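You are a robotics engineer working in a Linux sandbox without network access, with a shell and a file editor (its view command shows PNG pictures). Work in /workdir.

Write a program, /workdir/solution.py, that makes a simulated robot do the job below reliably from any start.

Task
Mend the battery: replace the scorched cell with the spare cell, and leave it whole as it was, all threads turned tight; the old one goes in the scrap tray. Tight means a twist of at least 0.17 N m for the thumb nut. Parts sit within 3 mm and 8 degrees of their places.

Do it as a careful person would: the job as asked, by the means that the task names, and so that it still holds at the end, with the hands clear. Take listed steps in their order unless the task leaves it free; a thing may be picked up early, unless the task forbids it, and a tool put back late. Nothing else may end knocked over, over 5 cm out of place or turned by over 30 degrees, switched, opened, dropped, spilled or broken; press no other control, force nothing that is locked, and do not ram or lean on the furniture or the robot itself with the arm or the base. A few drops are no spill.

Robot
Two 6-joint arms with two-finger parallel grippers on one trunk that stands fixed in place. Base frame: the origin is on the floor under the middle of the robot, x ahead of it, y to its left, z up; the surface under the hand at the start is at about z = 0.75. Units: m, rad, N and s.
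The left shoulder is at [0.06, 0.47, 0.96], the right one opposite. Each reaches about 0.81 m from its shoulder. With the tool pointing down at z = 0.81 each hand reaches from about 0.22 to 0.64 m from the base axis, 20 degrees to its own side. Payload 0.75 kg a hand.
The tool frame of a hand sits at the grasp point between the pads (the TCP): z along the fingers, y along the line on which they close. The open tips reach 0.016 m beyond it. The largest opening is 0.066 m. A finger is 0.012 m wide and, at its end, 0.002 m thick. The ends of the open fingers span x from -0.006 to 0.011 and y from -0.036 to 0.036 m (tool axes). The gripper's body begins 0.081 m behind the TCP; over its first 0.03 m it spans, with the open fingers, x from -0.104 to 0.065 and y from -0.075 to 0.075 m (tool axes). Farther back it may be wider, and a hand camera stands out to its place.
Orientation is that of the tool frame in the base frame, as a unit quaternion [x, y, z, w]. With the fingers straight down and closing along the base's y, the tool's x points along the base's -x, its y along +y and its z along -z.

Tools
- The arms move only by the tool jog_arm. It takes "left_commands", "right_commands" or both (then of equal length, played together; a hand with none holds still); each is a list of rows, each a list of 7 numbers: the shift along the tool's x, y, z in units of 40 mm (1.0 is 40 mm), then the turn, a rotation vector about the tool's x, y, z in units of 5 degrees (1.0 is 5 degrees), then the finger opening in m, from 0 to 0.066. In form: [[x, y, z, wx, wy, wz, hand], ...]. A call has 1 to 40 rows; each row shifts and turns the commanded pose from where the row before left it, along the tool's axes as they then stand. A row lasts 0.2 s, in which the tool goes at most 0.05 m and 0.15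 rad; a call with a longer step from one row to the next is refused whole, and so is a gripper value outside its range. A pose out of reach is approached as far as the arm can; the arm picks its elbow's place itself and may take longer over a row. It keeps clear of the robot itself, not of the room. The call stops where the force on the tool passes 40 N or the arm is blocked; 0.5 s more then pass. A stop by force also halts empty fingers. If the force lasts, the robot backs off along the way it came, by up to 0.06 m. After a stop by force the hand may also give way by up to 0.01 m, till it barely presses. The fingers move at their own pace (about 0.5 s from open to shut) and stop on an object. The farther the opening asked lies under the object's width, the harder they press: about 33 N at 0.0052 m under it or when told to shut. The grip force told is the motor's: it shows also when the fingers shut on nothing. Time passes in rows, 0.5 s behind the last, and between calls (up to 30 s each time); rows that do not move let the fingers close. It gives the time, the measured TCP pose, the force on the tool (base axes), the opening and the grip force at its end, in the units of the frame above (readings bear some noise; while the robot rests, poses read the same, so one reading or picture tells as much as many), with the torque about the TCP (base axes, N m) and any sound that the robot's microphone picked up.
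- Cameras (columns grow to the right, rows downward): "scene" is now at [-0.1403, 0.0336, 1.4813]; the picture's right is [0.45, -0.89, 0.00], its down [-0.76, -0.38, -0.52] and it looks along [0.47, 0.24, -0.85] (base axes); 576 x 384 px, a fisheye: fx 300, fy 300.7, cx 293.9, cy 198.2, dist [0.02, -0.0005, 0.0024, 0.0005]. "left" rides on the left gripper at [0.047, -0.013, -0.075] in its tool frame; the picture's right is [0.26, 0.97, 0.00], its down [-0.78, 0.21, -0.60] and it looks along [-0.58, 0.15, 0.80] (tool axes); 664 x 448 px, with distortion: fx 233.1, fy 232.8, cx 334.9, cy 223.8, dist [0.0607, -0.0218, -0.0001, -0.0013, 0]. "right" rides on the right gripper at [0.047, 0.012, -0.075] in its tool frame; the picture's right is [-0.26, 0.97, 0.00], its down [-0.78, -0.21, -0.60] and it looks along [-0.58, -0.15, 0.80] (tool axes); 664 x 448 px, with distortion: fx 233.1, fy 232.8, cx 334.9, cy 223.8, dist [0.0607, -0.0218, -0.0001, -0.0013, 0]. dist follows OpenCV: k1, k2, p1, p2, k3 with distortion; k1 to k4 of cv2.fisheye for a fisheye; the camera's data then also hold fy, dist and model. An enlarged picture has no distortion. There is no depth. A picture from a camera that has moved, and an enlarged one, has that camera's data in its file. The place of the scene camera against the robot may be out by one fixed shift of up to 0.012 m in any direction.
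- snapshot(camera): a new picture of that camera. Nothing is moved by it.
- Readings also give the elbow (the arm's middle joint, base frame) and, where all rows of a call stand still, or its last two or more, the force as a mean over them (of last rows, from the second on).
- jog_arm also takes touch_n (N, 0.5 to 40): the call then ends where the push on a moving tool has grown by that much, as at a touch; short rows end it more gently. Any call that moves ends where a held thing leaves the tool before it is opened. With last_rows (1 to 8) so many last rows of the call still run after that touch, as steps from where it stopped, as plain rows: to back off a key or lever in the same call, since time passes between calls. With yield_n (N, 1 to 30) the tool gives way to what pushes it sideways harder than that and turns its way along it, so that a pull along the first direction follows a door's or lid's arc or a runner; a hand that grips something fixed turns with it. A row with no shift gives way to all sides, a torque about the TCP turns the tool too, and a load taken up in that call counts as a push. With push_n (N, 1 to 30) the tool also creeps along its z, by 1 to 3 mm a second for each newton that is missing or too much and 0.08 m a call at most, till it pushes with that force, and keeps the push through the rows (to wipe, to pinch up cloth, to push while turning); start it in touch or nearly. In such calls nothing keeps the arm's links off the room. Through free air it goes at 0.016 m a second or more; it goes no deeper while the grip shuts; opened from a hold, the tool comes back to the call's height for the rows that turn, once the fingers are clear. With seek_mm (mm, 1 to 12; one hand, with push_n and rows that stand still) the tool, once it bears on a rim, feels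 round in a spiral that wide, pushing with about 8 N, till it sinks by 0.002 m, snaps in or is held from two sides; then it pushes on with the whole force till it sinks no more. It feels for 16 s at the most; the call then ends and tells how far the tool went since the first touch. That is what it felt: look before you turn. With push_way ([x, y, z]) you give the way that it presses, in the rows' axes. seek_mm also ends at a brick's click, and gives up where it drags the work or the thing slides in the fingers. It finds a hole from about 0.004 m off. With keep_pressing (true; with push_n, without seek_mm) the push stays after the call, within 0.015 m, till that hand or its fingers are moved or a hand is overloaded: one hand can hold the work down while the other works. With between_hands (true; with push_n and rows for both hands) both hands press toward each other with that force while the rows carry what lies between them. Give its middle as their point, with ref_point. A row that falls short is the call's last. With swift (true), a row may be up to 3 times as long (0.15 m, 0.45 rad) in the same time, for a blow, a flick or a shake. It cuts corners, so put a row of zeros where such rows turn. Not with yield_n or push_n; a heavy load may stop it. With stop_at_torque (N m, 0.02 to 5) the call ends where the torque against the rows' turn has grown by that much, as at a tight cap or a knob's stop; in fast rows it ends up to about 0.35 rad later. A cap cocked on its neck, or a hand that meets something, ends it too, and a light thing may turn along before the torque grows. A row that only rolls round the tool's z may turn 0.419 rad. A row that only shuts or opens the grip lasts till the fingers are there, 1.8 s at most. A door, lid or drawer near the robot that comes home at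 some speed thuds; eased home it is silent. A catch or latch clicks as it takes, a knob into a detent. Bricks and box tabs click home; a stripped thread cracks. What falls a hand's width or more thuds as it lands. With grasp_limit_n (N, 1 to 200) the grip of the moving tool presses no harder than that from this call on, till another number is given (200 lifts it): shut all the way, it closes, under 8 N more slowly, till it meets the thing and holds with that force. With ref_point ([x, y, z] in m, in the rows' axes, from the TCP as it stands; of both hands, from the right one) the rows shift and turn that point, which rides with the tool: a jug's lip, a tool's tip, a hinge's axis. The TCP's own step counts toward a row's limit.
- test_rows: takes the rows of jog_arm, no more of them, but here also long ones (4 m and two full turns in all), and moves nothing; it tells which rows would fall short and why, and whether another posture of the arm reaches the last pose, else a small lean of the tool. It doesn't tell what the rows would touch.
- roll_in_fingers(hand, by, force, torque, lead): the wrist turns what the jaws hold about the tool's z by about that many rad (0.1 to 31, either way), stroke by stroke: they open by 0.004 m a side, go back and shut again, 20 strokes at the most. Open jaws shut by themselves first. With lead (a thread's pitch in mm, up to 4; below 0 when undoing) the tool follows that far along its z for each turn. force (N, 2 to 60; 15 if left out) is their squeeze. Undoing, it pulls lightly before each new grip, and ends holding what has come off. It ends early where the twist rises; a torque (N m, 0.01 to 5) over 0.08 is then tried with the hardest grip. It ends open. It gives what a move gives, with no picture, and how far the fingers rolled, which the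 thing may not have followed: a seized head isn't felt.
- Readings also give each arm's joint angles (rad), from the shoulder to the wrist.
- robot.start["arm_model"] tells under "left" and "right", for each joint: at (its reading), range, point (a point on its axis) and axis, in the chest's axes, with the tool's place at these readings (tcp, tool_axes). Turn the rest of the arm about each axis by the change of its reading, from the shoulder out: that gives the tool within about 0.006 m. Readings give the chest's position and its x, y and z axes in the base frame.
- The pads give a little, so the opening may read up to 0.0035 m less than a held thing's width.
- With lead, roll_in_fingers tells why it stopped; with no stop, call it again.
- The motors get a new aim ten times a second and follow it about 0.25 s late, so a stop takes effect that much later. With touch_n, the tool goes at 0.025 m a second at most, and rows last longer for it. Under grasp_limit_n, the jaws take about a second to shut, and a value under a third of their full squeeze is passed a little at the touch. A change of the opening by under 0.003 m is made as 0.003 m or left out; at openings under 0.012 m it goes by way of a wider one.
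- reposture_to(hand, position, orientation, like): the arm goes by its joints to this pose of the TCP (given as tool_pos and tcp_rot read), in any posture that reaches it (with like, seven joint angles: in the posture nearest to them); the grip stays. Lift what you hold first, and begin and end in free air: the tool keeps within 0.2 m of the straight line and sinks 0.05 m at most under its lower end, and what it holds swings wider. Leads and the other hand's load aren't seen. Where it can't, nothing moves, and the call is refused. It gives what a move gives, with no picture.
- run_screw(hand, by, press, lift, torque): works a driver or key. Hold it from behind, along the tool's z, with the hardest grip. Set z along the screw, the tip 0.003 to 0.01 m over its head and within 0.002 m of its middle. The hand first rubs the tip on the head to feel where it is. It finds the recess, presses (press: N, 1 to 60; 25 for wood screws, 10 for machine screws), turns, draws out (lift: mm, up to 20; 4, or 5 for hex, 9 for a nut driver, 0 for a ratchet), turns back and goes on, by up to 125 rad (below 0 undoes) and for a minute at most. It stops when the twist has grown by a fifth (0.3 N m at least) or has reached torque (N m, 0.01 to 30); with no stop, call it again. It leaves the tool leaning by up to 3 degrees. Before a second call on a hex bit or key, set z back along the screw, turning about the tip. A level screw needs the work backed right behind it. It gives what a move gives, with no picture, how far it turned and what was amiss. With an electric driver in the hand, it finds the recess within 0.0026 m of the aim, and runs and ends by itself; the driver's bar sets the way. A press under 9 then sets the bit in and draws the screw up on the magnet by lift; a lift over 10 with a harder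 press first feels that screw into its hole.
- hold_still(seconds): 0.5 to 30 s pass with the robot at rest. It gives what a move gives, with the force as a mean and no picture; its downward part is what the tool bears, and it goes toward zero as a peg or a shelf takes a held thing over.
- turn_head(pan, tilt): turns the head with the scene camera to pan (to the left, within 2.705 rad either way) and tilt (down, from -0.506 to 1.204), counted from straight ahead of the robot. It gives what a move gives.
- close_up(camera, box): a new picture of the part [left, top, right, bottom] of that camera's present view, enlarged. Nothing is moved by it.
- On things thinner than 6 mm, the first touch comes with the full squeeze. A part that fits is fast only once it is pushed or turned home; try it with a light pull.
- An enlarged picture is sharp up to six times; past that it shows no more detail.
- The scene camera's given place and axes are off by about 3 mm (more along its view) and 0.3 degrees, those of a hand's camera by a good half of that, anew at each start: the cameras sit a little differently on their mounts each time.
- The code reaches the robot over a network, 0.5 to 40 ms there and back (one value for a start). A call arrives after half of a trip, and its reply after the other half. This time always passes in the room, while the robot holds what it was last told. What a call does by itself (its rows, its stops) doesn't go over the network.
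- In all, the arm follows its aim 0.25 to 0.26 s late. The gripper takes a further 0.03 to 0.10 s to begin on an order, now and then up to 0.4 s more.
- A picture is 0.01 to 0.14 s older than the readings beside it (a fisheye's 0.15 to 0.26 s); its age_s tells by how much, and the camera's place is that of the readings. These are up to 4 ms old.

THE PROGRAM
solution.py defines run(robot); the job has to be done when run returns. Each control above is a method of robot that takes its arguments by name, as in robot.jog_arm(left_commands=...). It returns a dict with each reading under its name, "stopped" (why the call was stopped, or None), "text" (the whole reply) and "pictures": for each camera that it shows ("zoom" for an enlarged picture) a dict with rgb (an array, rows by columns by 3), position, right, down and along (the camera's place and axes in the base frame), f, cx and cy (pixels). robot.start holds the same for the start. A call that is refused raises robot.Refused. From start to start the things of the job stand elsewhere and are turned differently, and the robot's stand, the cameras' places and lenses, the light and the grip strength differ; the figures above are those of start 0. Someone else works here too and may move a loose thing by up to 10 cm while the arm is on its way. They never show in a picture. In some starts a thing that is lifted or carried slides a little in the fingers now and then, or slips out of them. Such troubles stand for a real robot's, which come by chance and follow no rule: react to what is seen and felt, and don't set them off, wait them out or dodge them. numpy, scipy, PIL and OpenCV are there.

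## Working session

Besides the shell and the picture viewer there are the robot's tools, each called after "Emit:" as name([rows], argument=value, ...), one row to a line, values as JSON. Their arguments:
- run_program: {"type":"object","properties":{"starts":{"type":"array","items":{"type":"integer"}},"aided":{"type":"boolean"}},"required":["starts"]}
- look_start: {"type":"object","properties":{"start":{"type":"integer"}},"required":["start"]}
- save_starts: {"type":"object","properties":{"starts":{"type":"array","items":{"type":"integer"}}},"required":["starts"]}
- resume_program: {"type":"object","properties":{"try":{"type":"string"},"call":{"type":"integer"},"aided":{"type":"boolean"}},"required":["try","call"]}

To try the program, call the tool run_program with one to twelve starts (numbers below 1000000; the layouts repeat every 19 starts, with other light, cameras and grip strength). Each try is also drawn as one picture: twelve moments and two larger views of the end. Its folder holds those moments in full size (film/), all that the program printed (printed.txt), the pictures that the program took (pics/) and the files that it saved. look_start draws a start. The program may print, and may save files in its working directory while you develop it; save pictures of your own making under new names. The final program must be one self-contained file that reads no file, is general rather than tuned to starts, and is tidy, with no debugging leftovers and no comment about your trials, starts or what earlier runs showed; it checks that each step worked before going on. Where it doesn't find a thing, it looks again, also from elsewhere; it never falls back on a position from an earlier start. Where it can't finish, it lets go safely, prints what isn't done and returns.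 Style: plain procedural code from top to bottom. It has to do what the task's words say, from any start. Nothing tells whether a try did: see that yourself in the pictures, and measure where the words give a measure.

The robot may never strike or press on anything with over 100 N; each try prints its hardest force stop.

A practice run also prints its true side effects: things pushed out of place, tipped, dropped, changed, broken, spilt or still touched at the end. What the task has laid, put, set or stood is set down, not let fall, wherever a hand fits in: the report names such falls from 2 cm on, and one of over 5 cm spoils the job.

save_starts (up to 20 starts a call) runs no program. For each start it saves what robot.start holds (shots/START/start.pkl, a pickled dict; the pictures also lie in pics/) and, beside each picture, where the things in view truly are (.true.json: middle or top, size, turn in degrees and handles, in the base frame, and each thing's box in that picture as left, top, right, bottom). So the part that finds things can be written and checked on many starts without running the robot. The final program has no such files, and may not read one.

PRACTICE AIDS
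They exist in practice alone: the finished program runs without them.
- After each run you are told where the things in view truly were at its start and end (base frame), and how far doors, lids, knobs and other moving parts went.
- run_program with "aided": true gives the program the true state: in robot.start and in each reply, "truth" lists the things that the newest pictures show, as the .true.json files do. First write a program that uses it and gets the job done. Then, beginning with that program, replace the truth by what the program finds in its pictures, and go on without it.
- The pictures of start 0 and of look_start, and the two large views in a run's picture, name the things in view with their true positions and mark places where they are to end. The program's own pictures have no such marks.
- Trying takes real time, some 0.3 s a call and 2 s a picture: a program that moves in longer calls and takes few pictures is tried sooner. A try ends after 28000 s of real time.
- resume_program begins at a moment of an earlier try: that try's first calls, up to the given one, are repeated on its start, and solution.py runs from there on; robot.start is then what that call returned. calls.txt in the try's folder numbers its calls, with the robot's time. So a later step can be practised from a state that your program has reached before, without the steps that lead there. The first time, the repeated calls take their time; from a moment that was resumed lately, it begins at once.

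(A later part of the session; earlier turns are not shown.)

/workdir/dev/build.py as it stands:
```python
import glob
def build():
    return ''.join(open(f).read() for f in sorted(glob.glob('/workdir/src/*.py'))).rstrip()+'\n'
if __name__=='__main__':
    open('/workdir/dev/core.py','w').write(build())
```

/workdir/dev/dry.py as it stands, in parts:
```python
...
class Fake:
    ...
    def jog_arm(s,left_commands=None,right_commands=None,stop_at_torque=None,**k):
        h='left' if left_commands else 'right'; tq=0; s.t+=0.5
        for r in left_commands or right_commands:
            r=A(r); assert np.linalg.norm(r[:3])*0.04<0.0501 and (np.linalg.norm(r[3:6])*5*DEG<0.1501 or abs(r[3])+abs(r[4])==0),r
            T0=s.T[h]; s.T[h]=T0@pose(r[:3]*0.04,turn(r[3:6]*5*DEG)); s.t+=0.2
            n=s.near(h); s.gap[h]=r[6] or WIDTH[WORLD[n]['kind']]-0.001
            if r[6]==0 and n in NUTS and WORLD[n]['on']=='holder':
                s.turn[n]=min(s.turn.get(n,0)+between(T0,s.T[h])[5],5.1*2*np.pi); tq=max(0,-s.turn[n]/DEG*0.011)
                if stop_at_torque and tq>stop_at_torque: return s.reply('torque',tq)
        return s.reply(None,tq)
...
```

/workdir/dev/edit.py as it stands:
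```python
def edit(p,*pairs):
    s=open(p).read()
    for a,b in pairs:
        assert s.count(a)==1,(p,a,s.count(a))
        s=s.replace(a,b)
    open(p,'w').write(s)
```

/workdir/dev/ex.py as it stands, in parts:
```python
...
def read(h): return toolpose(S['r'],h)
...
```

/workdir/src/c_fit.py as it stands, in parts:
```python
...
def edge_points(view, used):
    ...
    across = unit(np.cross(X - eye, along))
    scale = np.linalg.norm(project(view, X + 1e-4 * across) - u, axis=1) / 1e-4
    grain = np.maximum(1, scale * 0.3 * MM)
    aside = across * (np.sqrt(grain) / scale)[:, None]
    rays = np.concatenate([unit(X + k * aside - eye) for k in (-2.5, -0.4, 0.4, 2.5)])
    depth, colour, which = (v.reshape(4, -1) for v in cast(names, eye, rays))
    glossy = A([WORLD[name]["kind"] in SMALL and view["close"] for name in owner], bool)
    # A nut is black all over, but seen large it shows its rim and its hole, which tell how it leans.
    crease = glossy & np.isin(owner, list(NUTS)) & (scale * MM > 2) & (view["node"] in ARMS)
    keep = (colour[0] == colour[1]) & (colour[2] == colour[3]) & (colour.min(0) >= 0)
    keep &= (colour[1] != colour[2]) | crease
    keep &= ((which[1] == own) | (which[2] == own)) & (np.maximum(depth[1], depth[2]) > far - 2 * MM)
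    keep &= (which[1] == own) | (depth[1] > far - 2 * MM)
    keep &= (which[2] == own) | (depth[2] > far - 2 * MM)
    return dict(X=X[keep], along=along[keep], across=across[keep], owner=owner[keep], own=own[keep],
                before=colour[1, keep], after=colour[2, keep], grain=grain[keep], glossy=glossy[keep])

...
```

```bash
cd /workdir && cat src/f_see.py src/g_survey.py
```

```text
# ---------------------------------------------------------------- looking

# Corners of a finger's rubber face (mm, from its inner side), and the edges between them that show clearly.
FINGER_CORNERS = A([[8.63, 0.6, 16.91], [-1.3, 0.22, 15.95], [-17.34, 4.46, -30], [13.6, 11.61, -8]])
FINGER_EDGES = [(0, 1, 0.15, 0.85, 8), (1, 2, 0.05, 0.95, 20), (0, 3, 0.1, 0.95, 20)]

# How far a pose may be off: three spreads in mm and three in degrees.
ON_A_SURFACE = [5, 5, 0.01, 0.01, 0.01, 5]
LYING = [5, 5, 1.5, 2, 2, 5]
FALLEN = [5, 5, 5, 8, 8, 8]
IN_THE_PACK = [0.3, 0.3, 1, 0.3, 0.3, 0.3]
IN_HAND = [2, 0.5, 2, 1.5, 4, 1.5]
STILL_IN_HAND = [2, 0.5, 0.15, 1.5, 4, 1.5]
HAND_SPREAD = [6, 6, 6, 3, 3, 3]
SCENE_SPREAD = [0.01, 0.01, 8, 0.2, 0.2, 0.01]
FAR, NEAR, CLOSE = (32, 24, 12, 6, 3, 3), (14, 7, 3, 3), (6, 3, 3)

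PLAN_STEP = 0.002
PLAN = np.stack(np.meshgrid(np.arange(0.1, 0.8, PLAN_STEP), np.arange(-0.55, 0.65, PLAN_STEP), indexing="ij"), -1)


def white_balance(rgb):
    """The gains that make the table, the largest light thing in view, look as it should."""
    light = rgb[rgb.max(-1) < 252] + 1.0
    light = light[light.min(1) >= np.percentile(light.min(1), 80)]
    return np.float32([1.03, 1, 0.97] / np.median(light / light.mean(1, keepdims=True), 0))


def beside_fingers(view, gap):
    """The part of a hand camera's picture that its fingers leave free."""
    free = np.ones(view["rgb"].shape[:2], np.uint8)
    for sign in (-1, 1):
        for pair in zip(FINGER, FINGER[1:]):
            X = (skin(pair, 9) + [0, gap / 2 - 0.5 * MM, 1.5 * MM]) * [1, sign, 1]
            C = carry(inv(view["mount"]), X)
            u = np.clip(pixels(view, C[C[:, 2] > 0.005]), -20000, 20000)
            cv2.fillConvexPoly(free, cv2.convexHull(u.astype(np.int32)), 0)
    return free


def true_mount(view, gap):
    """Where a hand camera sits on its hand, from where it shows the fingers' edges."""
    X, along = [], []
    for sign in (1, -1):
        corners = (FINGER_CORNERS * MM + [0, gap / 2, 0]) * [1, sign, 1]
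        for a, b, first, last, count in FINGER_EDGES:
            X += [corners[a] + s * (corners[b] - corners[a]) for s in np.linspace(first, last, count)]
            along += [unit(corners[b] - corners[a])] * count
    X, along = A(X), A(along)
    inside = np.c_[np.full(len(X), 0.003), np.sign(X[:, 1]) * (gap / 2 + 0.004), np.full(len(X), -0.005)]
    across = unit(np.cross(X - view["mount"][:3, 3], along))
    across *= np.sign(np.sum(across * (X - inside), 1))[:, None]
    marks = dict(X=X, local=X, along=along, across=across, owner=np.full(len(X), "fingers"),
                 before=np.full(len(X), COLOURS.index("black")), after=np.zeros(len(X), int), grain=np.ones(len(X)),
                 glossy=np.zeros(len(X), bool))
    WORLD.update(lens=dict(T=view["mount"]), fingers=dict(T=pose()))
    loose = dict(view, node="lens", mount=pose())
    W = np.diag(np.repeat([1.5 * MM, 0.15 * DEG], 3) ** -2.0)
    for reach in (14, 8, 3, 3):
        lines = find_edges(loose, marks, reach)
        for width in np.geomspace(reach, 0.4, 6):
            miss, J = slopes(loose, lines, ["lens"])
            w = 4 * lines["found"] / (1 + (miss / width) ** 2) ** 2
            pull = J.T @ (w * miss) + W @ between(view["mount"], at("lens"))
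            place("lens", nudge(at("lens"), -np.linalg.solve(J.T @ (J * w[:, None]) + W, pull)))
    del WORLD["fingers"]
    return WORLD.pop("lens")["T"]


def as_view(camera, view):
    axes = Rotation.from_matrix(A([view["right"], view["down"], view["along"]], float).T).as_matrix()
    gain = NOW.setdefault(camera + " balance", white_balance(view["rgb"]))
    view = dict(view, node=camera, rgb=view["rgb"] * gain, close=False)
    if camera == "scene":
        WORLD.setdefault("scene", dict(T=pose(view["position"])))
        return dict(view, mount=pose(R=axes))
    arm, gap = ARMS[camera], NOW[camera + "_finger_gap"]
    if arm["mount"] is None:
        arm["mount"] = true_mount(dict(view, mount=inv(reading(camera)) @ pose(view["position"], axes)), gap)
    view["mount"] = arm["mount"]
    view["free"] = beside_fingers(view, gap)
    return view


def picture(camera):
    NOW[camera + " view"] = as_view(camera, NOW["robot"].snapshot(camera=camera)["pictures"][camera])
    return NOW[camera + " view"]


def close_up(camera, X, half):
    """An enlarged picture round the point X, of at least so many metres each way."""
    view = NOW[camera + " view"]
    height, width = view["rgb"].shape[:2]
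    ways = camera_pose(view)[:3, :2].T * half
    size = np.abs(project(view, X + ways) - project(view, X - ways)).max() / 2
    size = np.clip(size, 32, height / 2 - 1) * A([1 if camera == "scene" else width / height, 1])
    middle = np.clip(project(view, X), size, [width, height] - size)
    box = [int(b) for b in (*(middle - size), *(middle + size))]
    return as_view(camera, NOW["robot"].close_up(camera=camera, box=box)["pictures"]["zoom"])


def things():
    return [name for name in WORLD if WORLD[name].get("shape")]


def shown(count, share=0.55):
    """Whether enough of a thing's edges were found where the model has them. After setbacks fewer will do."""
    return count[0] >= max(12, (share - 0.03 * NOW["setbacks"]) * count[1])


def spread(name):
    on = WORLD[name]["on"]
    if on:
        return IN_HAND if on in SIDES else IN_THE_PACK
    return FALLEN if WORLD[name]["fallen"] else LYING if abs(at(name)[2, 2]) < 0.7 else ON_A_SURFACE


def look(side, free, zoom=(), reaches=NEAR):
    """Corrects the poses of the hand, of the loose things in view and of the free ones by the hand's camera.

    zoom gives points to enlarge. Tells for each thing how many edge points were found, and how many sought."""
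    views = [dict(picture(side), close=True)]
    roots = [family(name)[-1] for name in edge_points(views[0], things())["owner"]]
    loose = {name: at(name) for name in things() if name not in ("mat", *free) and roots.count(name) > 40}
    small = [name for name in loose if WORLD[name]["kind"] in SMALL]
    # The hand comes first: while its pose is rough, the things beside would catch on the wrong edges.
    fit(views, [name for name in things() if name not in small], {side: HAND_SPREAD, **free}, reaches[:-1])
    every = {side: HAND_SPREAD, **{name: spread(name) for name in loose}, **free}
    tally = fit(views, things(), every, CLOSE if reaches == CLOSE else NEAR)
    if len(zoom):
        views += [dict(close_up(side, X, 0.025), close=True) for X in zoom]
        if np.linalg.norm(np.subtract(views[-1]["position"], views[0]["position"])) > 0.5 * MM:
            note(NOW["robot"].hold_still(seconds=0.5))
            return look(side, free, zoom, reaches)
        tally = fit(views, things(), every, CLOSE)
    for name in small:
        if not shown(tally[name]):
            place(name, loose[name])
    calibrate(side)
    return tally


def from_above(view, z):
    """The picture laid on the plan of the table at the height z, and the points of that plan."""
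    X = np.dstack([PLAN, np.full(PLAN.shape[:2], z)])
    return cv2.remap(view["rgb"], np.float32(project(view, X)), None, cv2.INTER_LINEAR, borderValue=(-1, -1, -1)), X


def unexplained(view, X, colour):
    """Whether the model has nothing of this colour where the picture shows the points."""
    eye = camera_pose(view)[:3, 3]
    return ~np.isin(cast(things(), eye, unit(X - eye))[1], (COLOURS.index(colour), -1))


def dark_spots(view, z):
    """The points at the height z that are far darker than nearly all round them, for no known reason."""
    rgb, X = from_above(view, z)
    level = cv2.blur(np.log(np.where(rgb < 0, 0, rgb).max(-1) + 10), (7, 7))
    ring = [np.roll(level, np.int32(12 * about_z(angle)[:2, 0]), (0, 1)) for angle in YAWS]
    contrast = np.percentile(ring, 20, axis=0) - level
    X = X[(contrast > 0.4) & (contrast == cv2.dilate(contrast, np.ones((11, 11))))]
    return [(point, 0) for point in X[unexplained(view, X, "black")]]


def patches(view, colour, z, areas):
    """Middles and directions of the patches of a colour that no known thing explains, the largest first."""
    rgb, X = from_above(view, z)
    maps = colour_maps(np.maximum(rgb, 0))
    mask = (maps[..., COLOURS.index(colour)] > 0.5) & (maps[..., COLOURS.index("black")] < 0.5)
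    mask[mask] = unexplained(view, X[mask], colour)
    mask = cv2.morphologyEx(np.uint8(mask), cv2.MORPH_OPEN, np.ones((2, 2)), anchor=(0, 0))
    count, labels = cv2.connectedComponents(cv2.dilate(mask, np.ones((max(3, int(areas[0] ** 0.5 / 8)),) * 2)))
    found = []
    for k in range(1, count):
        points = PLAN[(labels == k) & (mask > 0)]
        area = len(points) * PLAN_STEP ** 2 / MM ** 2
        if areas[0] < area < areas[1]:
            middle, size, angle = cv2.minAreaRect(np.float32(points))
            found.append((area, A([*middle, z]), angle * DEG + (size[0] < size[1]) * np.pi / 2))
    return [item[1:] for item in sorted(found, key=lambda item: -item[0])]


def best_guess(view, name, guesses, reaches=FAR, free=None):
    """Tries the guessed poses of a thing on a picture and keeps the best.

    Tells how many of its edge points were found, or 0 if the picture does not show it."""
    def attempt(T, view, reaches):
        place(name, T)
        found, sought = np.sum(list(fit([view], riders(name), {name: free or spread(name)}, reaches).values()), 0)
        return found / (sought + 20), (found, sought), at(name)

    _, count, T = max((attempt(T, view, reaches) for T in guesses), key=lambda result: result[0])
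    there = shown(count)
    if WORLD[name]["kind"] in SMALL and not view["close"] and shown(count, 0.25):
        # Glare may wash out its colours, and other things share them, so its outline decides.
        _, count, T = attempt(T, dict(view, close=True), CLOSE)
        there = shown(count, 0.85)
    place(name, T if there else NOWHERE)
    return count[0] if there else 0


# ---------------------------------------------------------------- finding the things

# The colour by which each kind of thing is sought, the height at which it shows, and its area there (mm2).
SIGNS = {"mat": ("teal", MAT_TOP, (15000, 80000)), "holder": ("blue", 0.81, (2500, 30000)),
         "tray": ("red", 0.77, (5000, 20000)), "lid": ("blue", 0.765, (3000, 14000)),
         "nut": ("black", 0.765, None), "cell": (None, 0.762, (150, 2500))}


def ground(p, skip=()):
    """The point under or over p on which a thing would come to rest."""
    names = [name for name in things() if name not in skip and family(name)[-1] not in SIDES]
    return A([p[0], p[1], max(TABLE_TOP, 2 - cast(names, A([p[0], p[1], 2]), A([-UP]))[0][0])])


def supports(view, X, height):
    """The points on which a thing may rest if the picture shows it at X, so high over them."""
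    eye = camera_pose(view)[:3, 3]

    def under(level):
        return eye + (X - eye) * (level + height - eye[2]) / (X - eye)[2] - height * UP

    tops = [(ground(under(level))[2], level) for level in np.arange(TABLE_TOP, 0.86, 0.003)]
    return [under(top) for top in sorted({round(top, 3) for top, level in tops if abs(top - level) < 0.008})]


def resting(p, direction=0.0, height=0.0, lean=0.0):
    return pose(p + height * MM * UP, about_z(direction) @ about_y(lean))


def standing(p, lean=0.0):
    return resting(p, 0, CELL_LENGTH / 2, lean)


def lying(p, direction):
    return resting(p, direction, CELL_RADIUS, np.pi / 2)


def guesses(name, view, middle, direction):
    """The poses in which a thing might make a patch with this middle and direction."""
    kind = WORLD[name]["kind"]
    both = (direction, direction + np.pi)
    if kind == "cell":
        return ([standing(p, lean) for p in supports(view, middle, 0.028) for lean in (0, np.pi)]
                + [lying(p, way) for p in supports(view, middle, 0.009) for way in both])
    if kind == "nut":
        return [resting(p + 0.008 * about_z(way)[:, 0]) for p in supports(view, middle, 0.009) for way in YAWS[::6]]
    if kind == "mat":
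        return [pose(middle, about_z(way + np.pi / 2)) for way in both]
    if kind == "tray":
        return [resting(ground(middle), direction)]
    # The pack and its lid face about the way that they faced before, at first the robot.
    before = heading(WORLD[name].get("last", pose())[:3, 0])
    facing = max(A(both) + np.pi / 2, key=lambda way: np.cos(way - before))
    return [resting(p, facing) for p in (supports(view, middle, 0.01) if kind == "lid" else [ground(middle)])]


def detail(view, name, X):
    """The picture, enlarged round X if the thing that is sought there is small."""
    return close_up(view["node"], X, 0.07) if WORLD[name]["kind"] in SMALL else view


def inside_another(name):
    middle = at(name)[:3, 3] + 0.006 * UP
    return WORLD[name]["kind"] in SMALL and distance(A([middle]), [name, "room for the lid"])[0] < 0.003


def search(view, name):
    """Tries the patches in a picture that might be the thing. Tells whether one is."""
    colour, height, areas = SIGNS[WORLD[name]["kind"]]
    colour = colour or WORLD[name]["shape"][0]["colour"]
    found = patches(view, colour, height, areas) if areas else []
    if colour in ("black", "brown"):
        found += dark_spots(view, height)
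    if "last" in WORLD[name]:
        found.sort(key=lambda patch: np.linalg.norm(patch[0][:2] - WORLD[name]["last"][:2, 3]))
    for middle, direction in found[:8]:
        poses = guesses(name, view, middle, direction)
        if poses and best_guess(detail(view, name, middle), name, poses) > 30 and not inside_another(name):
            return True
        place(name, NOWHERE)
    return False


def overview():
    for side in SIDES:
        park(side)
    picture("scene")
    return close_up("scene", carry(at("mat"), [0, 0.11, 0]), 0.37)


def look_over(side, x, y):
    """Looks down from high over a point of the mat, if that hand gets there."""
    point = carry(at("mat"), [x, y, 0.2])
    T = min((tool(point, yaw, tilt) for yaw in YAWS for tilt in (0, -30 * DEG)), key=lambda T: strain(side, T))
    if crowding(side, T, OPEN) == np.inf:
        return False
    park(OTHER[side])
    travel(side, T)
    return shown(look(side, {}, reaches=FAR)["mat"])


def outlooks():
    """Pictures of the work place, each from another side."""
    yield overview()
    for side in SIDES:
        for x, y in ((-0.05, 0), (0.1, 0), (-0.05, 0.25), (0.1, 0.25)):
            if not load(side) and look_over(side, x, y):
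                yield NOW[side + " view"]


def lose(name):
    if at(name)[2, 3] < 2:
        WORLD[name]["last"] = at(name)
    WORLD[name]["on"] = None
    place(name, NOWHERE)


def in_its_seat(view, name):
    """Whether a thing that has a seat in the pack is there."""
    if WORLD[name]["seat"] is None:
        return False
    view = detail(view, name, (at("holder") @ WORLD[name]["seat"])[:3, 3])
    fit([view], riders("holder"), {"holder": ON_A_SURFACE}, NEAR)
    WORLD[name]["on"] = "holder"
    T = at("holder") @ WORLD[name]["seat"]
    if not best_guess(view, name, [T, above(T, 0.005)], NEAR):
        lose(name)
    return bool(WORLD[name]["on"])


def find(name, first_view):
    lose(name)
    if not any(in_its_seat(view, name) or search(view, name) for view in chain([first_view], outlooks())):
        raise RuntimeError(f"the {name} was not found")


def map_free_space(view):
    """Notes for each point of the plan how far the bare mat or the bare table reaches round it."""
    rgb, X = from_above(view, MAT_TOP)
    out = (np.abs(carry(inv(at("mat")), X))[..., :2] - MAT[0]["half"][:2]).max(-1)
    mat = (colour_maps(np.maximum(rgb, 0))[..., COLOURS.index("teal")] > 0.5) & (out < 0)
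    shade = rgb / np.median(rgb[(out > 0.01) & (out < 0.04)], 0)
    table = (np.ptp(shade, axis=-1) < 0.12) & (np.abs(shade.mean(-1) - 1) < 0.25) & (out > 0) & (out < 0.2)
    NOW["free"] = PLAN_STEP * sum(cv2.distanceTransform(np.uint8(bare), cv2.DIST_L2, 5) for bare in (mat, table))


def stays(view, name):
    """Whether the scene camera shows a thing about where the model has it. If not quite, the model follows."""
    was = at(name)
    if was[2, 3] > 2:
        return False
    WORLD[name]["last"] = was
    there = best_guess(detail(view, name, was[:3, 3]), name, [was], NEAR)
    if there and np.abs(carry(at(name), outline(name)) - carry(was, outline(name))).max() < 0.005:
        place(name, was)
    return there


def survey():
    """Checks that the loose things are where they were, and searches for those that are not."""
    view = overview()
    lost = [name for name in things() if not WORLD[name]["on"] and not stays(view, name)]
    for name in lost:
        WORLD[name]["fallen"] = WORLD[name]["kind"] in WIDTH
        find(name, view)
    if "holder" in lost:
        NOW["home"] = at("holder")
    map_free_space(view)


def add(name, kind, shape, on=None, seat=None):
    WORLD[name] = dict(kind=kind, shape=shape, on=on, seat=seat, T=at(on) @ seat if on else NOWHERE,
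                       fallen=False, failed=[])


def in_pack(y, z, lean=0.0):
    return pose(A([0, y, z]) * MM, about_y(lean))


def in_slot(k):
    """A cell in a slot, from the red post on; plus and minus point up by turns, as the labels say."""
    return in_pack(SLOTS[k], SLOT_FLOOR + CELL_LENGTH / 2, np.pi * (k % 2))


def begin(robot):
    """Takes both hands up and aside, out of the scene camera's way."""
    NOW.update(robot.start, robot=robot, setbacks=0)
    WORLD["platform"] = dict(T=pose(), solid=PLATFORM)
    for side in SIDES:
        WORLD[side] = dict(T=reading(side))
        ARMS[side] = dict(aim=reading(side), gap=OPEN, mount=None, seen={},
                          offsets=np.zeros(6), error=np.zeros(6), bias=np.zeros(6))
    for side in SIDES:
        high = pose([*at(side)[:2, 3], parked(side)[2, 3]], at(side)[:3, :3])
        move(side, drawn_in(side, high), parked(side))


def find_all():
    add("mat", "mat", MAT)
    for pan in (0.0, 0.5, -0.5):
        note(NOW["robot"].turn_head(pan=pan, tilt=0.95))
        WORLD.pop("scene", None)
        if search(picture("scene"), "mat"):
            break
    else:
        raise RuntimeError("the mat was not found")
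    view = overview()
    fit([view], ["mat"], {"mat": ON_A_SURFACE, "scene": SCENE_SPREAD})
    WORLD["surroundings"] = dict(T=at("mat"), solid=SURROUNDINGS)
    add("holder", "holder", HOLDER)
    for k, name in enumerate(CELLS):
        add(name, "cell", cell_shape(), "holder", in_slot(k))
    add("board", "lid", BOARD, "holder", in_pack(0, POST_TOP))
    add("cover", "cover", COVER, "board", in_pack(0, 2))
    for name, y in NUTS.items():
        add(name, "nut", NUT, "holder", in_pack(y, COVER_TOP))
    add("tray", "tray", TRAY)
    add("spare cell", "cell", cell_shape())
    for name in ("holder", "tray", "spare cell"):
        find(name, view)
    map_free_space(view)
    NOW["home"] = at("holder")
    for side, y in (("left", 0.12), ("right", -0.03)):
        if not any(look_over(side, x, y) for x in (-0.05, -0.1, 0.0)):
            raise RuntimeError(f"the {side} hand's camera does not find the mat")
```

```bash
cd /workdir && cat src/h_plan.py src/i_handle.py
```

```text
# ---------------------------------------------------------------- planning how to move a thing

# Width of each kind of thing where it is held, and the opening with which the fingers go round it.
WIDTH = {"nut": 0.0245, "lid": 0.0254, "cell": 0.018}
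OPENING = {"nut": 0.04, "lid": 0.042, "cell": 0.033}
PAD = (2.5, 0, 12)
LINE_OF_SIGHT = (-0.455, 0.89)  # x and z from a hand's camera to its pads; a cell held that way hides its own foot
NUT_TILTS = np.array([0, -15, -20, -25, -30, -35]) * DEG


def nut_hand(T, yaw, tilt):
    return tool(carry(T, [0, 0, 9.5 * MM]), yaw, tilt, PAD if tilt else (0, 0, 11))


def turning_room(name, T):
    """The side, the lean of its hand and the range of yaws with which a nut at T is best turned."""
    options = []
    for side in SIDES:
        yaws = heading(T[:3, 3] - SHOULDER[side]) + np.arange(-162, 163, 6) * DEG
        for tilt in NUT_TILTS:
            free = [crowding(side, nut_hand(T, yaw, tilt), OPENING["nut"], [name]) < np.inf for yaw in yaws]
            steps = np.diff(np.r_[0, free, 0])
            for first, end in zip(np.flatnonzero(steps > 0), np.flatnonzero(steps < 0)):
                options.append((yaws[end - 1] - yaws[first] + 2 * tilt, side, tilt, yaws[first], yaws[end - 1]))
    if not options or max(options)[0] < -20 * DEG:
        raise Mishap(f"no hand has room to turn the {name}")
    return max(options)[1:]


def hands(name, T, in_the_pack):
    """The poses of a hand that holds a thing at T, each with a label for how the thing then sits in it."""
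    kind, axis = WORLD[name]["kind"], T[:3, 2]
    if kind == "nut":
        return [(tilt, nut_hand(T, yaw, tilt)) for tilt in NUT_TILTS for yaw in YAWS]
    if kind == "lid":
        return [((yaw, tilt), T @ tool(A([0, 0, 17.5 * MM]), yaw * DEG, tilt * DEG, PAD))
                for yaw in (0, 180) for tilt in (-30, -20, -10, 0, 10, 20)]
    found = []
    for tilt in (np.arange(-30, 31, 10) if in_the_pack else np.arange(-80, 51, 10)) * DEG:
        for yaw in YAWS if abs(axis[2]) > 0.7 else heading(axis) + A([0, np.pi]):
            x, _, z = axis @ tool(T[:3, 3], yaw, tilt)[:3, :3]
            point = T[:3, 3] - np.clip(8 * z, -1, 1) * 0.016 * axis
            if abs(A([x, z]) @ LINE_OF_SIGHT) < np.cos(15 * DEG):
                found.append((round(np.arctan2(x, z) / (10 * DEG)) % 36, tool(point, yaw, tilt, PAD)))
    return found


def ways(name, T, in_the_pack, wanted=None):
    """For each side and hold of a thing at T, the easiest pose of the hand that has room, and its cost."""
    if in_the_pack and WORLD[name]["kind"] == "nut":
        side, tilt, _, high = turning_room(name, T)
        return {(side, tilt): (0, nut_hand(T, high, tilt))} if wanted is None or (side, tilt) in wanted else {}
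    options = [(strain(side, H), (side, hold), H) for hold, H in hands(name, T, in_the_pack) for side in SIDES
               if wanted is None or (side, hold) in wanted]
    found = {}
    for cost, way, H in sorted(options, key=lambda option: option[0]):
        best = found.get(way, [np.inf])[0]
        if cost + 0.4 < best:
            cost += crowding(way[0], H, OPENING[WORLD[name]["kind"]], riders(name))
            if cost < best:
                found[way] = (cost, H)
    return found


def spots(name, rest, count):
    """Free places for a thing that rests as rest(point) says: the roomiest in each 3 cm square, and their costs."""
    X, size, block = outline(name), 60, 15
    R = rest(np.zeros(3))[:3, :3]
    foot = WORLD[name]["shape"][0]["points"] @ R.T
    kernel = np.zeros((2 * size + 1,) * 2, np.uint8)
    cv2.fillConvexPoly(kernel, cv2.convexHull(np.int32(np.round(foot[:, 1::-1] / PLAN_STEP) + size)), 1)
    clear = cv2.erode(NOW["free"], kernel)
    found = []
    for i in range(0, clear.shape[0], block):
        for j in range(0, clear.shape[1], block):
            part = clear[i:i + block, j:j + block]
            if part.max() > 0.006:
                p = ground(PLAN[i:i + block, j:j + block].reshape(-1, 2)[part.argmax()], set(things()) - {"mat"})
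                T = rest(p)
                gap = min(part.max(), room(carry(above(T, 0.03), X), riders(name)),
                          distance(carry(T, X), riders(name) + ["mat"]).min())
                far = np.linalg.norm(T[:2, 3] - at(name)[:2, 3])
                if gap > 0.005:
                    found.append(("mat", T, 0.015 / gap + 4 * far + (p[2] < MAT_TOP - MM)))
    return sorted(found, key=lambda spot: spot[2])[:count]


def aside(name, laid_too=False):
    """Places to put a thing down for a while. A cell stands there, on either end, or may also be laid."""
    if WORLD[name]["kind"] != "cell":
        return spots(name, lambda p: resting(p, heading(at(name)[:3, 0])), 80)
    found = spots(name, standing, 60) + spots(name, lambda p: standing(p, np.pi), 60)
    for direction in YAWS[::3] if laid_too else []:
        found += spots(name, lambda p: lying(p, direction), 20)
    return found


def cheapest(name, stops, wanted=None):
    """For each way to hold a thing, the easiest of the stops: the cost, the hand's pose there and the stop."""
    best = {}
    for base, T, extra in stops:
        for way, (cost, H) in ways(name, T, base == "holder", wanted).items():
            if cost + extra < best.get(way, [np.inf])[0]:
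                best[way] = (cost + extra, H, base, T)
    return best


def plan(name, goals):
    """The next leg on the easiest route to one of the goals (each what it rests on, a pose and a cost).

    Gives the side and hold, the hand's pose on the thing, what that is to rest on, its pose seen from there,
    and whether that is a goal."""
    on = WORLD[name]["on"]
    here = {WORLD[name]["way"]: (0, at(on))} if on in SIDES else ways(name, at(name), on == "holder")
    stops = goals
    for relays in range(3):
        legs = cheapest(name, stops, here)
        if legs:
            break
        onward = cheapest(name, stops)
        stops = [(base, T, extra + min(costs)) for base, T, extra in aside(name, relays > 0)
                 if (costs := [cost + onward[way][0] for way, (cost, _) in ways(name, T, False, onward).items()])]
    else:
        raise Mishap(f"no hand has a way to move the {name}")
    way = min(legs, key=lambda way: here[way][0] + legs[way][0] + WORLD[name]["failed"].count(way))
    _, H, base, T = legs[way]
    hold = inv(at(name)) @ here[way][1]
    if WORLD[name]["kind"] != "lid":
        T = T @ pose(R=about_z(heading((inv(T) @ H @ inv(hold))[:3, 0])))
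    return way, hold, base, inv(at(base)) @ T, not relays


# ---------------------------------------------------------------- taking and setting down

# For each kind of thing and its seat in the pack: how deep it goes in, how closely it is aimed,
# and how far beside and above the seat it may seem to be once it is down.
FITS = {"nut": A([1.1, 0.8, 1.6, 1.5]) * MM, "lid": A([STUD_TOP - POST_TOP, 1, 6, 3]) * MM,
        "cell": A([SLOT_TOP - SLOT_FLOOR, 0.6, 6, 6]) * MM}


def check(side, name, reaches=NEAR, zoom=(), free=None):
    """Measures a thing and the hand anew by the hand's camera, and makes sure that the thing is there."""
    tally = look(side, {name: free or spread(name)}, zoom, reaches)
    if not shown(np.sum([tally[other] for other in riders(name)], 0)):
        if WORLD[name]["on"] == "holder" and NOW["setbacks"] > 1:
            lose(name)
        raise Mishap(f"the {name} is not where it was thought to be")
    return tally


def check_all(side, name, reaches):
    """Checks a thing, and that none of the loose things in view has been moved."""
    tally = check(side, name, reaches)
    for other in things():
        found, sought = np.sum([tally[rider] for rider in riders(other)], 0)
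        if not WORLD[other]["on"] and sought > 40 and found < 0.3 * sought and NOW["setbacks"] < 3:
            raise Mishap(f"the {other} has been moved")


def feet(name):
    """The points of a thing that have to meet their places."""
    if WORLD[name]["kind"] == "lid":
        return carry(at(name), A([[0, y, 8] for y in POSTS]) * MM)
    lower = -round(at(name)[2, 2]) * 26 if WORLD[name]["kind"] == "cell" else 0
    return carry(at(name), [[0, 0, lower * MM]])


def reach(side, name, hold):
    """Brings the open fingers round a thing; hold is the hand's pose on it."""
    gap, over = OPENING[WORLD[name]["kind"]], above(at(name) @ hold, 0.04)
    park(OTHER[side])
    ARMS[side]["gap"] = OPEN if crowding(side, over, OPEN, riders(name)) < np.inf else gap
    travel(side, over)
    check_all(side, name, FAR)
    ARMS[side]["gap"] = gap
    for _ in range(3):
        move(side, above(at(name) @ hold, 0.035))
        check(side, name)
        if np.linalg.norm(between(at(side), at(name) @ hold)[:2]) < 0.003:
            break
    if room(carry(above(at(name) @ hold, 0.003), np.r_[BODY_SKIN, fingers(gap)]), riders(name)) < 0.5 * MM:
        raise Mishap(f"the {side} hand has no room round the {name}")
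    move(side, above(at(name) @ hold, 0.03), at(name) @ hold, pace=0.008)
    check(side, name, CLOSE, [at(name)[:3, 3]])
    settle(side, at(name) @ hold)
    rest(side)


def holding(side, name):
    return ARMS[side]["gap"] == 0 and -0.004 < NOW[side + "_finger_gap"] - WIDTH[WORLD[name]["kind"]] < 0.002


def grasp(side, name):
    grip(side, 0)
    if not holding(side, name):
        raise Mishap(f"the {side} hand did not get hold of the {name}")


def check_held(side, name, reaches=NEAR, zoom=()):
    if not holding(side, name):
        raise Mishap(f"the {name} slipped out")
    check(side, name, reaches, zoom, STILL_IN_HAND if reaches == CLOSE else IN_HAND)


def lift(way, name):
    WORLD[name].update(on=way[0], way=way, fallen=False)
    middle = (inv(at(way[0])) @ at(name))[1, 3]
    place(name, nudge(at(name), np.r_[-middle * at(way[0])[:3, 1], 0, 0, 0]))
    move(way[0], above(at(way[0]), 0.04), pace=0.008, touching=True)
    check_held(way[0], name, zoom=feet(name))


def set_down(side, name, base, seat):
    """Lowers a held thing till it rests; seat is its pose there, seen from the base."""
    def hand(height):
        return above(at(base) @ seat, height) @ inv(at(name)) @ at(side)

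    def beside():
        return np.linalg.norm((carry(at(base) @ seat @ inv(at(name)), feet(name)) - feet(name))[:, :2], axis=1).max()

    def height():
        return (at(name) - at(base) @ seat)[2, 3]

    kind = WORLD[name]["kind"]
    depth, aim, slack, low = FITS[kind] if base == "holder" else (0, 3 * MM, 8 * MM, 9 * MM)
    # A stud draws a nut to its middle only if that comes down on it gently.
    levels = [0] if depth and kind == "nut" else np.arange(depth - 0.005, 0.003, -0.01)
    travel(side, hand(depth + 0.02))
    check_all(side, name, NEAR)
    check_held(side, name, zoom=feet(name))
    for _ in range(12):
        for _ in range(3):
            for _ in range(5):
                move(side, hand(depth + 0.004), pace=0.01)
                if beside() < aim and height() > depth + 0.0015:
                    break
            check_held(side, name, CLOSE, feet(name))
            if beside() < 1.3 * aim:
                break
        for level in [*levels, -0.002]:
            move(side, hand(level), pace=0.004, touching=True)
            if height() > level + 0.004:
                break
        rest(side, 0.002)
        check_held(side, name, CLOSE, feet(name))
        if depth and kind == "cell" and abs(height() - depth) < 0.005:
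            # It stands on the slot's rim, which tells its distance better than a picture does.
            ray = feet(name)[0] - camera_pose(NOW[side + " view"])[:3, 3]
            place(name, nudge(at(name), np.r_[ray * (depth - height()) / ray[2], 0, 0, 0]))
        if height() < low and beside() < slack:
            return
        move(side, above(at(side), depth + 0.007 - height()), pace=0.008, touching=True)
    raise Mishap(f"the {name} does not go down into its place")


def release(side, name):
    """Lets go of a thing and makes sure that it stays."""
    seat = inv(at("holder")) @ at(name)
    grip(side, OPENING[WORLD[name]["kind"]])
    move(side, above(at(side), 0.04), pace=0.01)
    check(side, name, FAR if spread(name) == LYING else NEAR, [at(name)[:3, 3]])
    if WORLD[name]["on"]:
        risen = (at(name) - at("holder") @ seat)[2, 3]
        place(name, at("holder") @ seat)
        if risen > 2.5 * MM:
            raise Mishap(f"the {name} is not down in its place")


def bring(name, goals):
    """Takes a thing to one of its goals, from hand to hand by way of the mat where it must.

    It rests there in the end, and the hand that still holds it is given."""
    for _ in range(5):
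        way, hold, base, seat, last = plan(name, goals())
        side = way[0]
        WORLD[name]["failed"].append(way)
        if WORLD[name]["on"] != side:
            reach(side, name, hold)
            grasp(side, name)
            lift(way, name)
        set_down(side, name, base, seat)
        WORLD[name]["failed"].pop()
        WORLD[name]["on"] = base if base == "holder" else None
        place(name, at(base) @ seat)
        if last:
            return side
        release(side, name)
    raise Mishap(f"the {name} did not get to its place")
```

```bash
cd /workdir && cat src/j_nuts.py src/k_job.py; cat dev/t23.py dev/t27.py
```

```text
# ---------------------------------------------------------------- turning the nuts

THREAD, PITCH = 5.1 * MM, 1 * MM
TIGHT = 0.3  # N m as the wrist reads it: the 0.17 asked for, the wrist's own friction, and a margin
NOTCH, FIRM_NOTCHES = 5 * DEG, 7  # that reading is rough, so the hand goes on till its fingers slip round the nut
ON_THE_STUD = [3, 3, 3, 2, 2, 0.01]
DANGLING = [3, 3, 3, 1, 1, 1]


def sweep(side, name, tilt, first, last, step=0.41, **options):
    """Takes the hand round the nut from one yaw to another. Tells whether it got there."""
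    if not tilt:
        return roll(side, last - first, step, **options)
    yaws = np.linspace(first, last, int(abs(last - first) / min(step, 0.12)) + 2)[1:]
    holds = ARMS[side]["gap"] == 0
    # Going round in a cone tends to walk the pack away, so the hand leans back to where the nut belongs.
    back = (NOW["home"] @ inv(at("holder")) @ at(name) - at(name))[:2, 3]
    down = 1.5 * MM * (last < first)  # a loose nut must stay on its stud to take the thread
    T = nudge(at(name), holds * np.r_[np.clip(0.15 * back, -1.5 * MM, 1.5 * MM), -down, 0, 0, 0])
    return move(side, *[nut_hand(T, yaw, tilt) for yaw in yaws], touching=holds, **options)


def on_its_stud(name, height):
    return at("holder") @ in_pack(NUTS[name], COVER_TOP + height / MM)


def off_its_seat(name):
    """How far a nut is beside its stud's axis, and how high over the cover."""
    x, y, z = carry(inv(on_its_stud(name, 0)), at(name)[:3, 3])
    return np.hypot(x, y), z


def take_anew(side, name, tilt, first, last):
    """Lets go of the nut, goes back round it and grips it again."""
    grip(side, OPENING["nut"])
    sweep(side, name, tilt, first, last)
    check(side, name, CLOSE, [at(name)[:3, 3]])
    place(name, on_its_stud(name, off_its_seat(name)[1]))
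    T = nut_hand(at(name), last, tilt)
    if tilt or np.any(np.abs(between(at(side), T)) > np.repeat([1.5 * MM, 3 * DEG], 3)):
        settle(side, T, across=1)
        rest(side)
    grasp(side, name)


def comes_off(side, name):
    """Draws lightly at the held nut. Tells whether it leaves the stud, rather than take the pack along."""
    start, pack = at(side), at("holder")
    WORLD[name]["on"] = side
    move(side, above(start, 0.008), pace=0.004, touching=True)
    best_guess(dict(picture(side), close=True), "holder", [pack, at(side) @ inv(start) @ pack], NEAR, DANGLING)
    off = off_its_seat(name)[1] > THREAD + 2.5 * MM
    place("holder", pack)
    if not off:
        move(side, start, touching=True)
        WORLD[name]["on"] = "holder"
    return off


def unscrew(name):
    """Turns a nut off its thread and lifts it."""
    side, tilt, low, high = turning_room(name, at(name))
    rise = (high - low) / (2 * np.pi) * PITCH
    reach(side, name, inv(at(name)) @ nut_hand(at(name), low, tilt))
    grasp(side, name)
    for risen in np.arange(off_its_seat(name)[1] + rise, 2 * THREAD, rise):
        sweep(side, name, tilt, low, high)
        place(name, on_its_stud(name, min(off_its_seat(name)[1] + rise, THREAD)))
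        if tilt or risen > THREAD - PITCH:
            check(side, name, NEAR, [at(name)[:3, 3]], ON_THE_STUD)
            if (risen > THREAD + 0.4 * PITCH or off_its_seat(name)[0] > 1.5 * MM) and comes_off(side, name):
                return lift((side, tilt), name)
            place(name, on_its_stud(name, min(off_its_seat(name)[1], THREAD)))
        take_anew(side, name, tilt, high, low)
    raise Mishap(f"the {name} does not come off")


def twist(side, tilt):
    """The torque with which the hand tightens."""
    return -(NOW[side + "_wrist_torque"] @ reading(side)[:3, 2]) / np.cos(tilt)


def yaw_of(side, near):
    """The hand's yaw, within half a turn of near."""
    return near + heading(about_z(-near) @ np.cross(at(side)[:3, 1], UP))


def tighten(side, name):
    """Turns a nut that the hand holds on its stud down and tight."""
    _, tilt, low, high = turning_room(name, at(name))
    yaw, firm = yaw_of(side, (low + high) / 2), 0
    if np.linalg.norm(between(at(side), nut_hand(at(name), yaw, tilt))[3:]) > 6 * DEG and comes_off(side, name):
        lift((side, tilt), name)
        raise Mishap(f"the {name} has swung in the fingers")
    for _ in range(int(2 * THREAD / PITCH * 2 * np.pi / (high - low))):
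        height, fall = off_its_seat(name)[1], (yaw - low) / (2 * np.pi) * PITCH
        step = 0.41 if height - fall > 1.2 * PITCH else 0.14
        free = sweep(side, name, tilt, yaw, low, step, stop_at_torque=0.13)
        yaw = low if free else yaw_of(side, (low + high) / 2)
        place(name, on_its_stud(name, max(height - fall, 0)))
        while not free and yaw > low and firm < FIRM_NOTCHES:
            sweep(side, name, tilt, yaw, yaw - NOTCH)
            yaw -= NOTCH
            if firm or twist(side, tilt) > TIGHT:
                firm += 1
        if firm == FIRM_NOTCHES:
            break
        if height > THREAD - 0.5 * PITCH:
            check(side, name, NEAR, [at(name)[:3, 3]], ON_THE_STUD)
            beside, height = off_its_seat(name)
            if max(beside, height - THREAD) > 1.3 * MM and comes_off(side, name):
                lift((side, tilt), name)
                raise Mishap(f"the {name} did not take the thread")
            place(name, on_its_stud(name, min(height, THREAD)))
        take_anew(side, name, tilt, yaw, high)
        yaw = high
    place(name, on_its_stud(name, 0))
    release(side, name)
    if firm < FIRM_NOTCHES:
        raise Mishap(f"the {name} did not get tight")


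# ---------------------------------------------------------------- the job

def put_aside(name):
    if WORLD[name]["on"] or WORLD[name]["fallen"]:
        release(bring(name, lambda: aside(name)), name)


def keep_room_for_the_lid():
    seat = plan("board", aside("board"))[3]
    WORLD["room for the lid"] = dict(T=at("mat") @ seat, solid=[prism("any", 25, 105, 0, 10)])


def take_off(nut):
    if WORLD[nut]["on"] == "holder":
        unscrew(nut)
    put_aside(nut)


def take_off_the_lid():
    WORLD.pop("room for the lid", None)
    put_aside("board")


def greenness(view, name):
    """How green the side of a cell in the pack is that faces the camera."""
    middle = at(name)[:3, 3]
    facing = heading(camera_pose(view)[:3, 3] - middle)
    X = [middle + about_z(facing + a) @ [CELL_RADIUS * MM, 0, z * MM] for a in (-0.5, 0, 0.5) for z in range(4, 22, 2)]
    rgb = cv2.remap(view["rgb"], np.float32([project(view, A(X))]), None, cv2.INTER_LINEAR)[0]
    return np.median((rgb[:, 1] - rgb[:, 0]) / (rgb.sum(1) + 30))


def find_scorched():
    """Names the cell that is not green like the others."""
    for view in outlooks():
        view = close_up(view["node"], at("holder")[:3, 3] + 0.05 * UP, 0.11)
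        (least, name), (next_least, _) = sorted((greenness(view, name), name) for name in CELLS)[:2]
        if next_least > 0.08 and least < 0.3 * next_least:
            WORLD["scorched cell"] = dict(WORLD.pop(name), shape=cell_shape(scorched=True))
            WORLD["spare cell"]["seat"] = WORLD["scorched cell"]["seat"]
            return
    raise RuntimeError("no cell looks scorched")


def in_the_tray():
    return [("tray", lying(carry(at("tray"), [x, 0, 0.004]), heading(at("tray")[:3, 0]) + way * DEG), 10 * abs(x))
            for x in (-0.015, 0, 0.015) for way in (-25, 0, 25, 155, 180, 205)]


def scrap_the_old_cell():
    name = "scorched cell"
    if WORLD[name]["on"] or np.any(np.abs(carry(inv(at("tray")), at(name)[:3, 3])) > [0.055, 0.035, 0.022]):
        release(bring(name, in_the_tray), name)
    del WORLD[name]


def put_in(name):
    release(bring(name, lambda: [("holder", at("holder") @ WORLD[name]["seat"], 0)]), name)


def put_on(nut):
    if WORLD[nut]["on"] == "holder":
        side, tilt, _, high = turning_room(nut, at(nut))
        reach(side, nut, inv(at(nut)) @ nut_hand(at(nut), high, tilt))
        grasp(side, nut)
    else:
        put_aside(nut)
        side = bring(nut, lambda: [("holder", on_its_stud(nut, THREAD), 0)])
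    tighten(side, nut)


def take_hands_clear():
    for side in SIDES:
        for name in load(side):
            put_aside(name)
        park(side)


STEPS = [("find a place for the lid", keep_room_for_the_lid, [])]
STEPS += [(f"take off the {nut}", take_off, [nut]) for nut in NUTS]
STEPS += [("take off the lid", take_off_the_lid, []), ("find the scorched cell", find_scorched, []),
          ("lay the scorched cell in the tray", scrap_the_old_cell, []), ("put in the spare cell", put_in, ["spare cell"]),
          ("put the lid on", put_in, ["board"])]
STEPS += [(f"put on and tighten the {nut}", put_on, [nut]) for nut in reversed(NUTS)]


def find_in_hand(side, name):
    """Measures a thing anew that may have slid or swung in the fingers."""
    was, pads = at(name), at(side) @ pose(A(PAD) * MM)
    poses = [pads @ pose(R=about_y(swing * DEG)) @ inv(pads) @ was @ pose([0, 0, slide * MM])
             for swing in range(-36, 37, 12) for slide in (-8, 0, 8)]
    if not best_guess(dict(picture(side), close=True), name, poses):
        place(name, was)


def recover():
    """Opens the hands that carry nothing, and looks where the things are now."""
    for side in SIDES:
        for name in load(side):
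            if holding(side, name):
                find_in_hand(side, name)
            else:
                lose(name)
        if ARMS[side]["gap"] == 0 and not load(side):
            grip(side, min(NOW[side + "_finger_gap"] + 0.015, OPEN))
    survey()


def persist(step, arguments):
    """Does a step, and after a mishap takes it up again from where the things are then."""
    for setbacks in range(6):
        NOW["setbacks"] = setbacks
        try:
            if setbacks:
                recover()
            return step(*arguments)
        except Mishap as mishap:
            print(f"Trouble: {mishap}.")
    raise RuntimeError("it went wrong too often")


def run(robot):
    to_do = list(STEPS)
    try:
        begin(robot)
        find_all()
        while to_do:
            persist(*to_do[0][1:])
            to_do.pop(0)
    except (RuntimeError, Mishap, robot.Refused) as reason:
        print(f"Gave up, as {reason}. Not done: {'; '.join(step[0] for step in to_do)}.")
    try:
        persist(take_hands_clear, [])
    except (RuntimeError, robot.Refused) as reason:
        print(f"The hands are not clear, as {reason}.")
import sys; sys.path.insert(0,'/workdir/dev')
from dbg import *
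items=pickle.load(open('/tmp/nutviews.pkl','rb'))
if len(sys.argv)>1: core.NUT=eval(sys.argv[1])
E=[];acc={};C=[]
for r,n,name in items:
    d=load_views(r+'/ov/%03d.pkl'%n); set_world(d['world']); side=d['tag']; views=d['views']
    T0=core.on_its_stud(name,core.off_its_seat(name)[1]); place(name,T0)
    core.fit(views[-1:],[name],{name:[2,2,2,.01,.01,.01]},CLOSE); residuals(views[-1:],acc); T0=at(name)
    WORLD[name]['on']=side
    for sw in (-6,6):
        Tm=T0@pose([0,0,.008]); place(name,pose(Tm[:3,3],turn(at(side)[:3,1]*sw*DEG)@T0[:3,:3])@pose([0,0,-.008]))
        c=core.fit(views,[name],{name:[2,1,2,1.5,8,1.5]},NEAR)[name]
        e=between(T0,at(name)); y=at(side)[:3,1]; x=unit(np.cross(y,UP))
        E.append([sw,np.cross(T0[:3,2],at(name)[:3,2])@y/DEG,e[:3]@x/MM,e[2]/MM,c[0]/c[1]])
E=A(E)
for sw in(-6,6):
    e=E[E[:,0]==sw]; print(sw,'swing med %.1f sd %.1f max %.1f | x %.2f sd %.2f | z %.2f sd %.2f | ratio med %.2f min %.2f'%(np.median(e[:,1]),e[:,1].std(),np.abs(e[:,1]).max(),e[:,2].mean(),e[:,2].std(),e[:,3].mean(),e[:,3].std(),np.median(e[:,4]),e[:,4].min()))
show_residuals(acc)
import sys,re,glob; sys.path.insert(0,'/workdir/dev')
from dbg import *
# found ratios of nuts in all hand looks, plain picture only
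out=[]
for r in sorted(glob.glob('/workdir/runs/028_*')+glob.glob('/workdir/runs/034_*')):
    L=open(r+'/out.txt').read().split('\n')
    ns=[int(m.group(1)) for l in L for m in [re.search(r'look#(\d+).*\| .*N(red|black) [2-9]\d/',l)] if m]
    for n in ns[::max(1,len(ns)//14)]:
        d=load_views(r+'/ov/%03d.pkl'%n); set_world(d['world']); side=d['tag']
        name=min(NUTS,key=lambda m:np.linalg.norm(at(m)[:3,3]-at(side)[:3,3]))
        if np.linalg.norm(at(name)[:3,3]-at(side)[:3,3])>0.08: continue
        c=core.fit(d['views'][:1],[name],{name:core.spread(name)},NEAR)[name]
        out.append((c[0]/max(1,c[1]),c[1],r[14:],n,WORLD[name]['on']))
out.sort(); print(len(out),np.round(np.percentile([o[0] for o in out],[1,5,50]),2)); [print('%.2f'%o[0],*o[1:]) for o in out[:6]]
```

```bash
cd /workdir && export OMP_NUM_THREADS=1 && python - <<'E'
exec(open('dev/edit.py').read())
edit('src/c_fit.py',('(view["node"] in ARMS)','(view["node"] != "scene")'))
E
grep -n "stopped" dev/dry.py; sed -i "s/'torque'/'torque grew'/" dev/dry.py; grep -n "stopped" dev/dry.py; timeout 250 python dev/t23.py; timeout 300 python dev/t27.py
```

```text
8:    def reply(s,stopped=None,tq=0):
9:        r=dict(stopped=stopped,time=s.t,text='')
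8:    def reply(s,stopped=None,tq=0):
9:        r=dict(stopped=stopped,time=s.t,text='')
-6 swing med -0.8 sd 1.0 max 6.3 | x 0.27 sd 0.16 | z -0.30 sd 0.13 | ratio med 0.95 min 0.88
6 swing med -0.3 sd 0.5 max 1.8 | x 0.14 sd 0.11 | z -0.25 sd 0.11 | ratio med 0.95 min 0.89
nut 1 b black/blue n 1562 out -0.02 iqr 0.20 zshare -0.23 px/mm 10.0
nut 1 b black/teal n 29 out 0.01 iqr 0.13 zshare -0.01 px/mm 9.5
nut 1 s black/blue n 472 out 0.05 iqr 0.12 zshare -0.00 px/mm 9.9
nut 1 s black/teal n 113 out 0.07 iqr 0.07 zshare 0.00 px/mm 10.0
nut 1 t black/any n 129 out 0.00 iqr 0.19 zshare 0.57 px/mm 9.3
nut 1 t black/black n 1072 out 0.03 iqr 0.33 zshare -0.30 px/mm 10.8
nut 1 t black/blue n 982 out 0.01 iqr 0.19 zshare 0.30 px/mm 9.7
nut 1 t black/green n 9 out -0.12 iqr 0.14 zshare 0.52 px/mm 9.4
nut 1 t black/teal n 1005 out -0.01 iqr 0.18 zshare 0.40 px/mm 9.6
nut 2 t black/black n 1520 out 0.03 iqr 0.06 zshare 0.12 px/mm 10.0
278 [0.8 0.9 0.9]
0.38 65 034_start206 127 holder
0.80 55 028_start36 161 right
0.81 101 028_start48 155 None
0.81 64 028_start44 14 holder
0.83 75 028_start29 47 holder
0.83 64 034_start206 65 right
```

```bash
cd /workdir && export OMP_NUM_THREADS=1 && grep -n "stopped\|torque" dev/dry.py | head; sed -n 1,60p dev/dry.py | grep -n "reply(" ; timeout 250 python dev/t23.py '[disc("black", 8.5, 0, 4), disc("black", 12.33, 4, 12.75), disc("black", 3.3, 12.75, 12.8, edges="t")]' | head -2; grep -n "NUT\b" dev/dbg.py
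```

```text
8:    def reply(s,stopped=None,tq=0):
9:        r=dict(stopped=stopped,time=s.t,text='')
11:            r.update({h+'_tool_pos':s.T[h][:3,3].copy(),h+'_tcp_rot':Rotation.from_matrix(s.T[h][:3,:3]).as_quat(),h+'_finger_gap':s.gap[h],h+'_contact_force':np.zeros(3),h+'_wrist_torque':-tq*s.T[h][:3,2]})
14:    def jog_arm(s,left_commands=None,right_commands=None,stop_at_torque=None,**k):
22:                if stop_at_torque and tq>stop_at_torque: return s.reply('torque grew',tq)
8:    def reply(s,stopped=None,tq=0):
22:                if stop_at_torque and tq>stop_at_torque: return s.reply('torque grew',tq)
23:        return s.reply(None,tq)
28:    fake=Fake(); NOW['robot']=Spy.__new__(Spy); NOW['robot'].r=fake; core.lag=lambda *a:0; core.note(fake.reply())
-6 swing med -0.8 sd 1.0 max 6.3 | x 0.27 sd 0.16 | z -0.30 sd 0.13 | ratio med 0.95 min 0.88
6 swing med -0.3 sd 0.5 max 1.8 | x 0.14 sd 0.11 | z -0.25 sd 0.11 | ratio med 0.95 min 0.89
```

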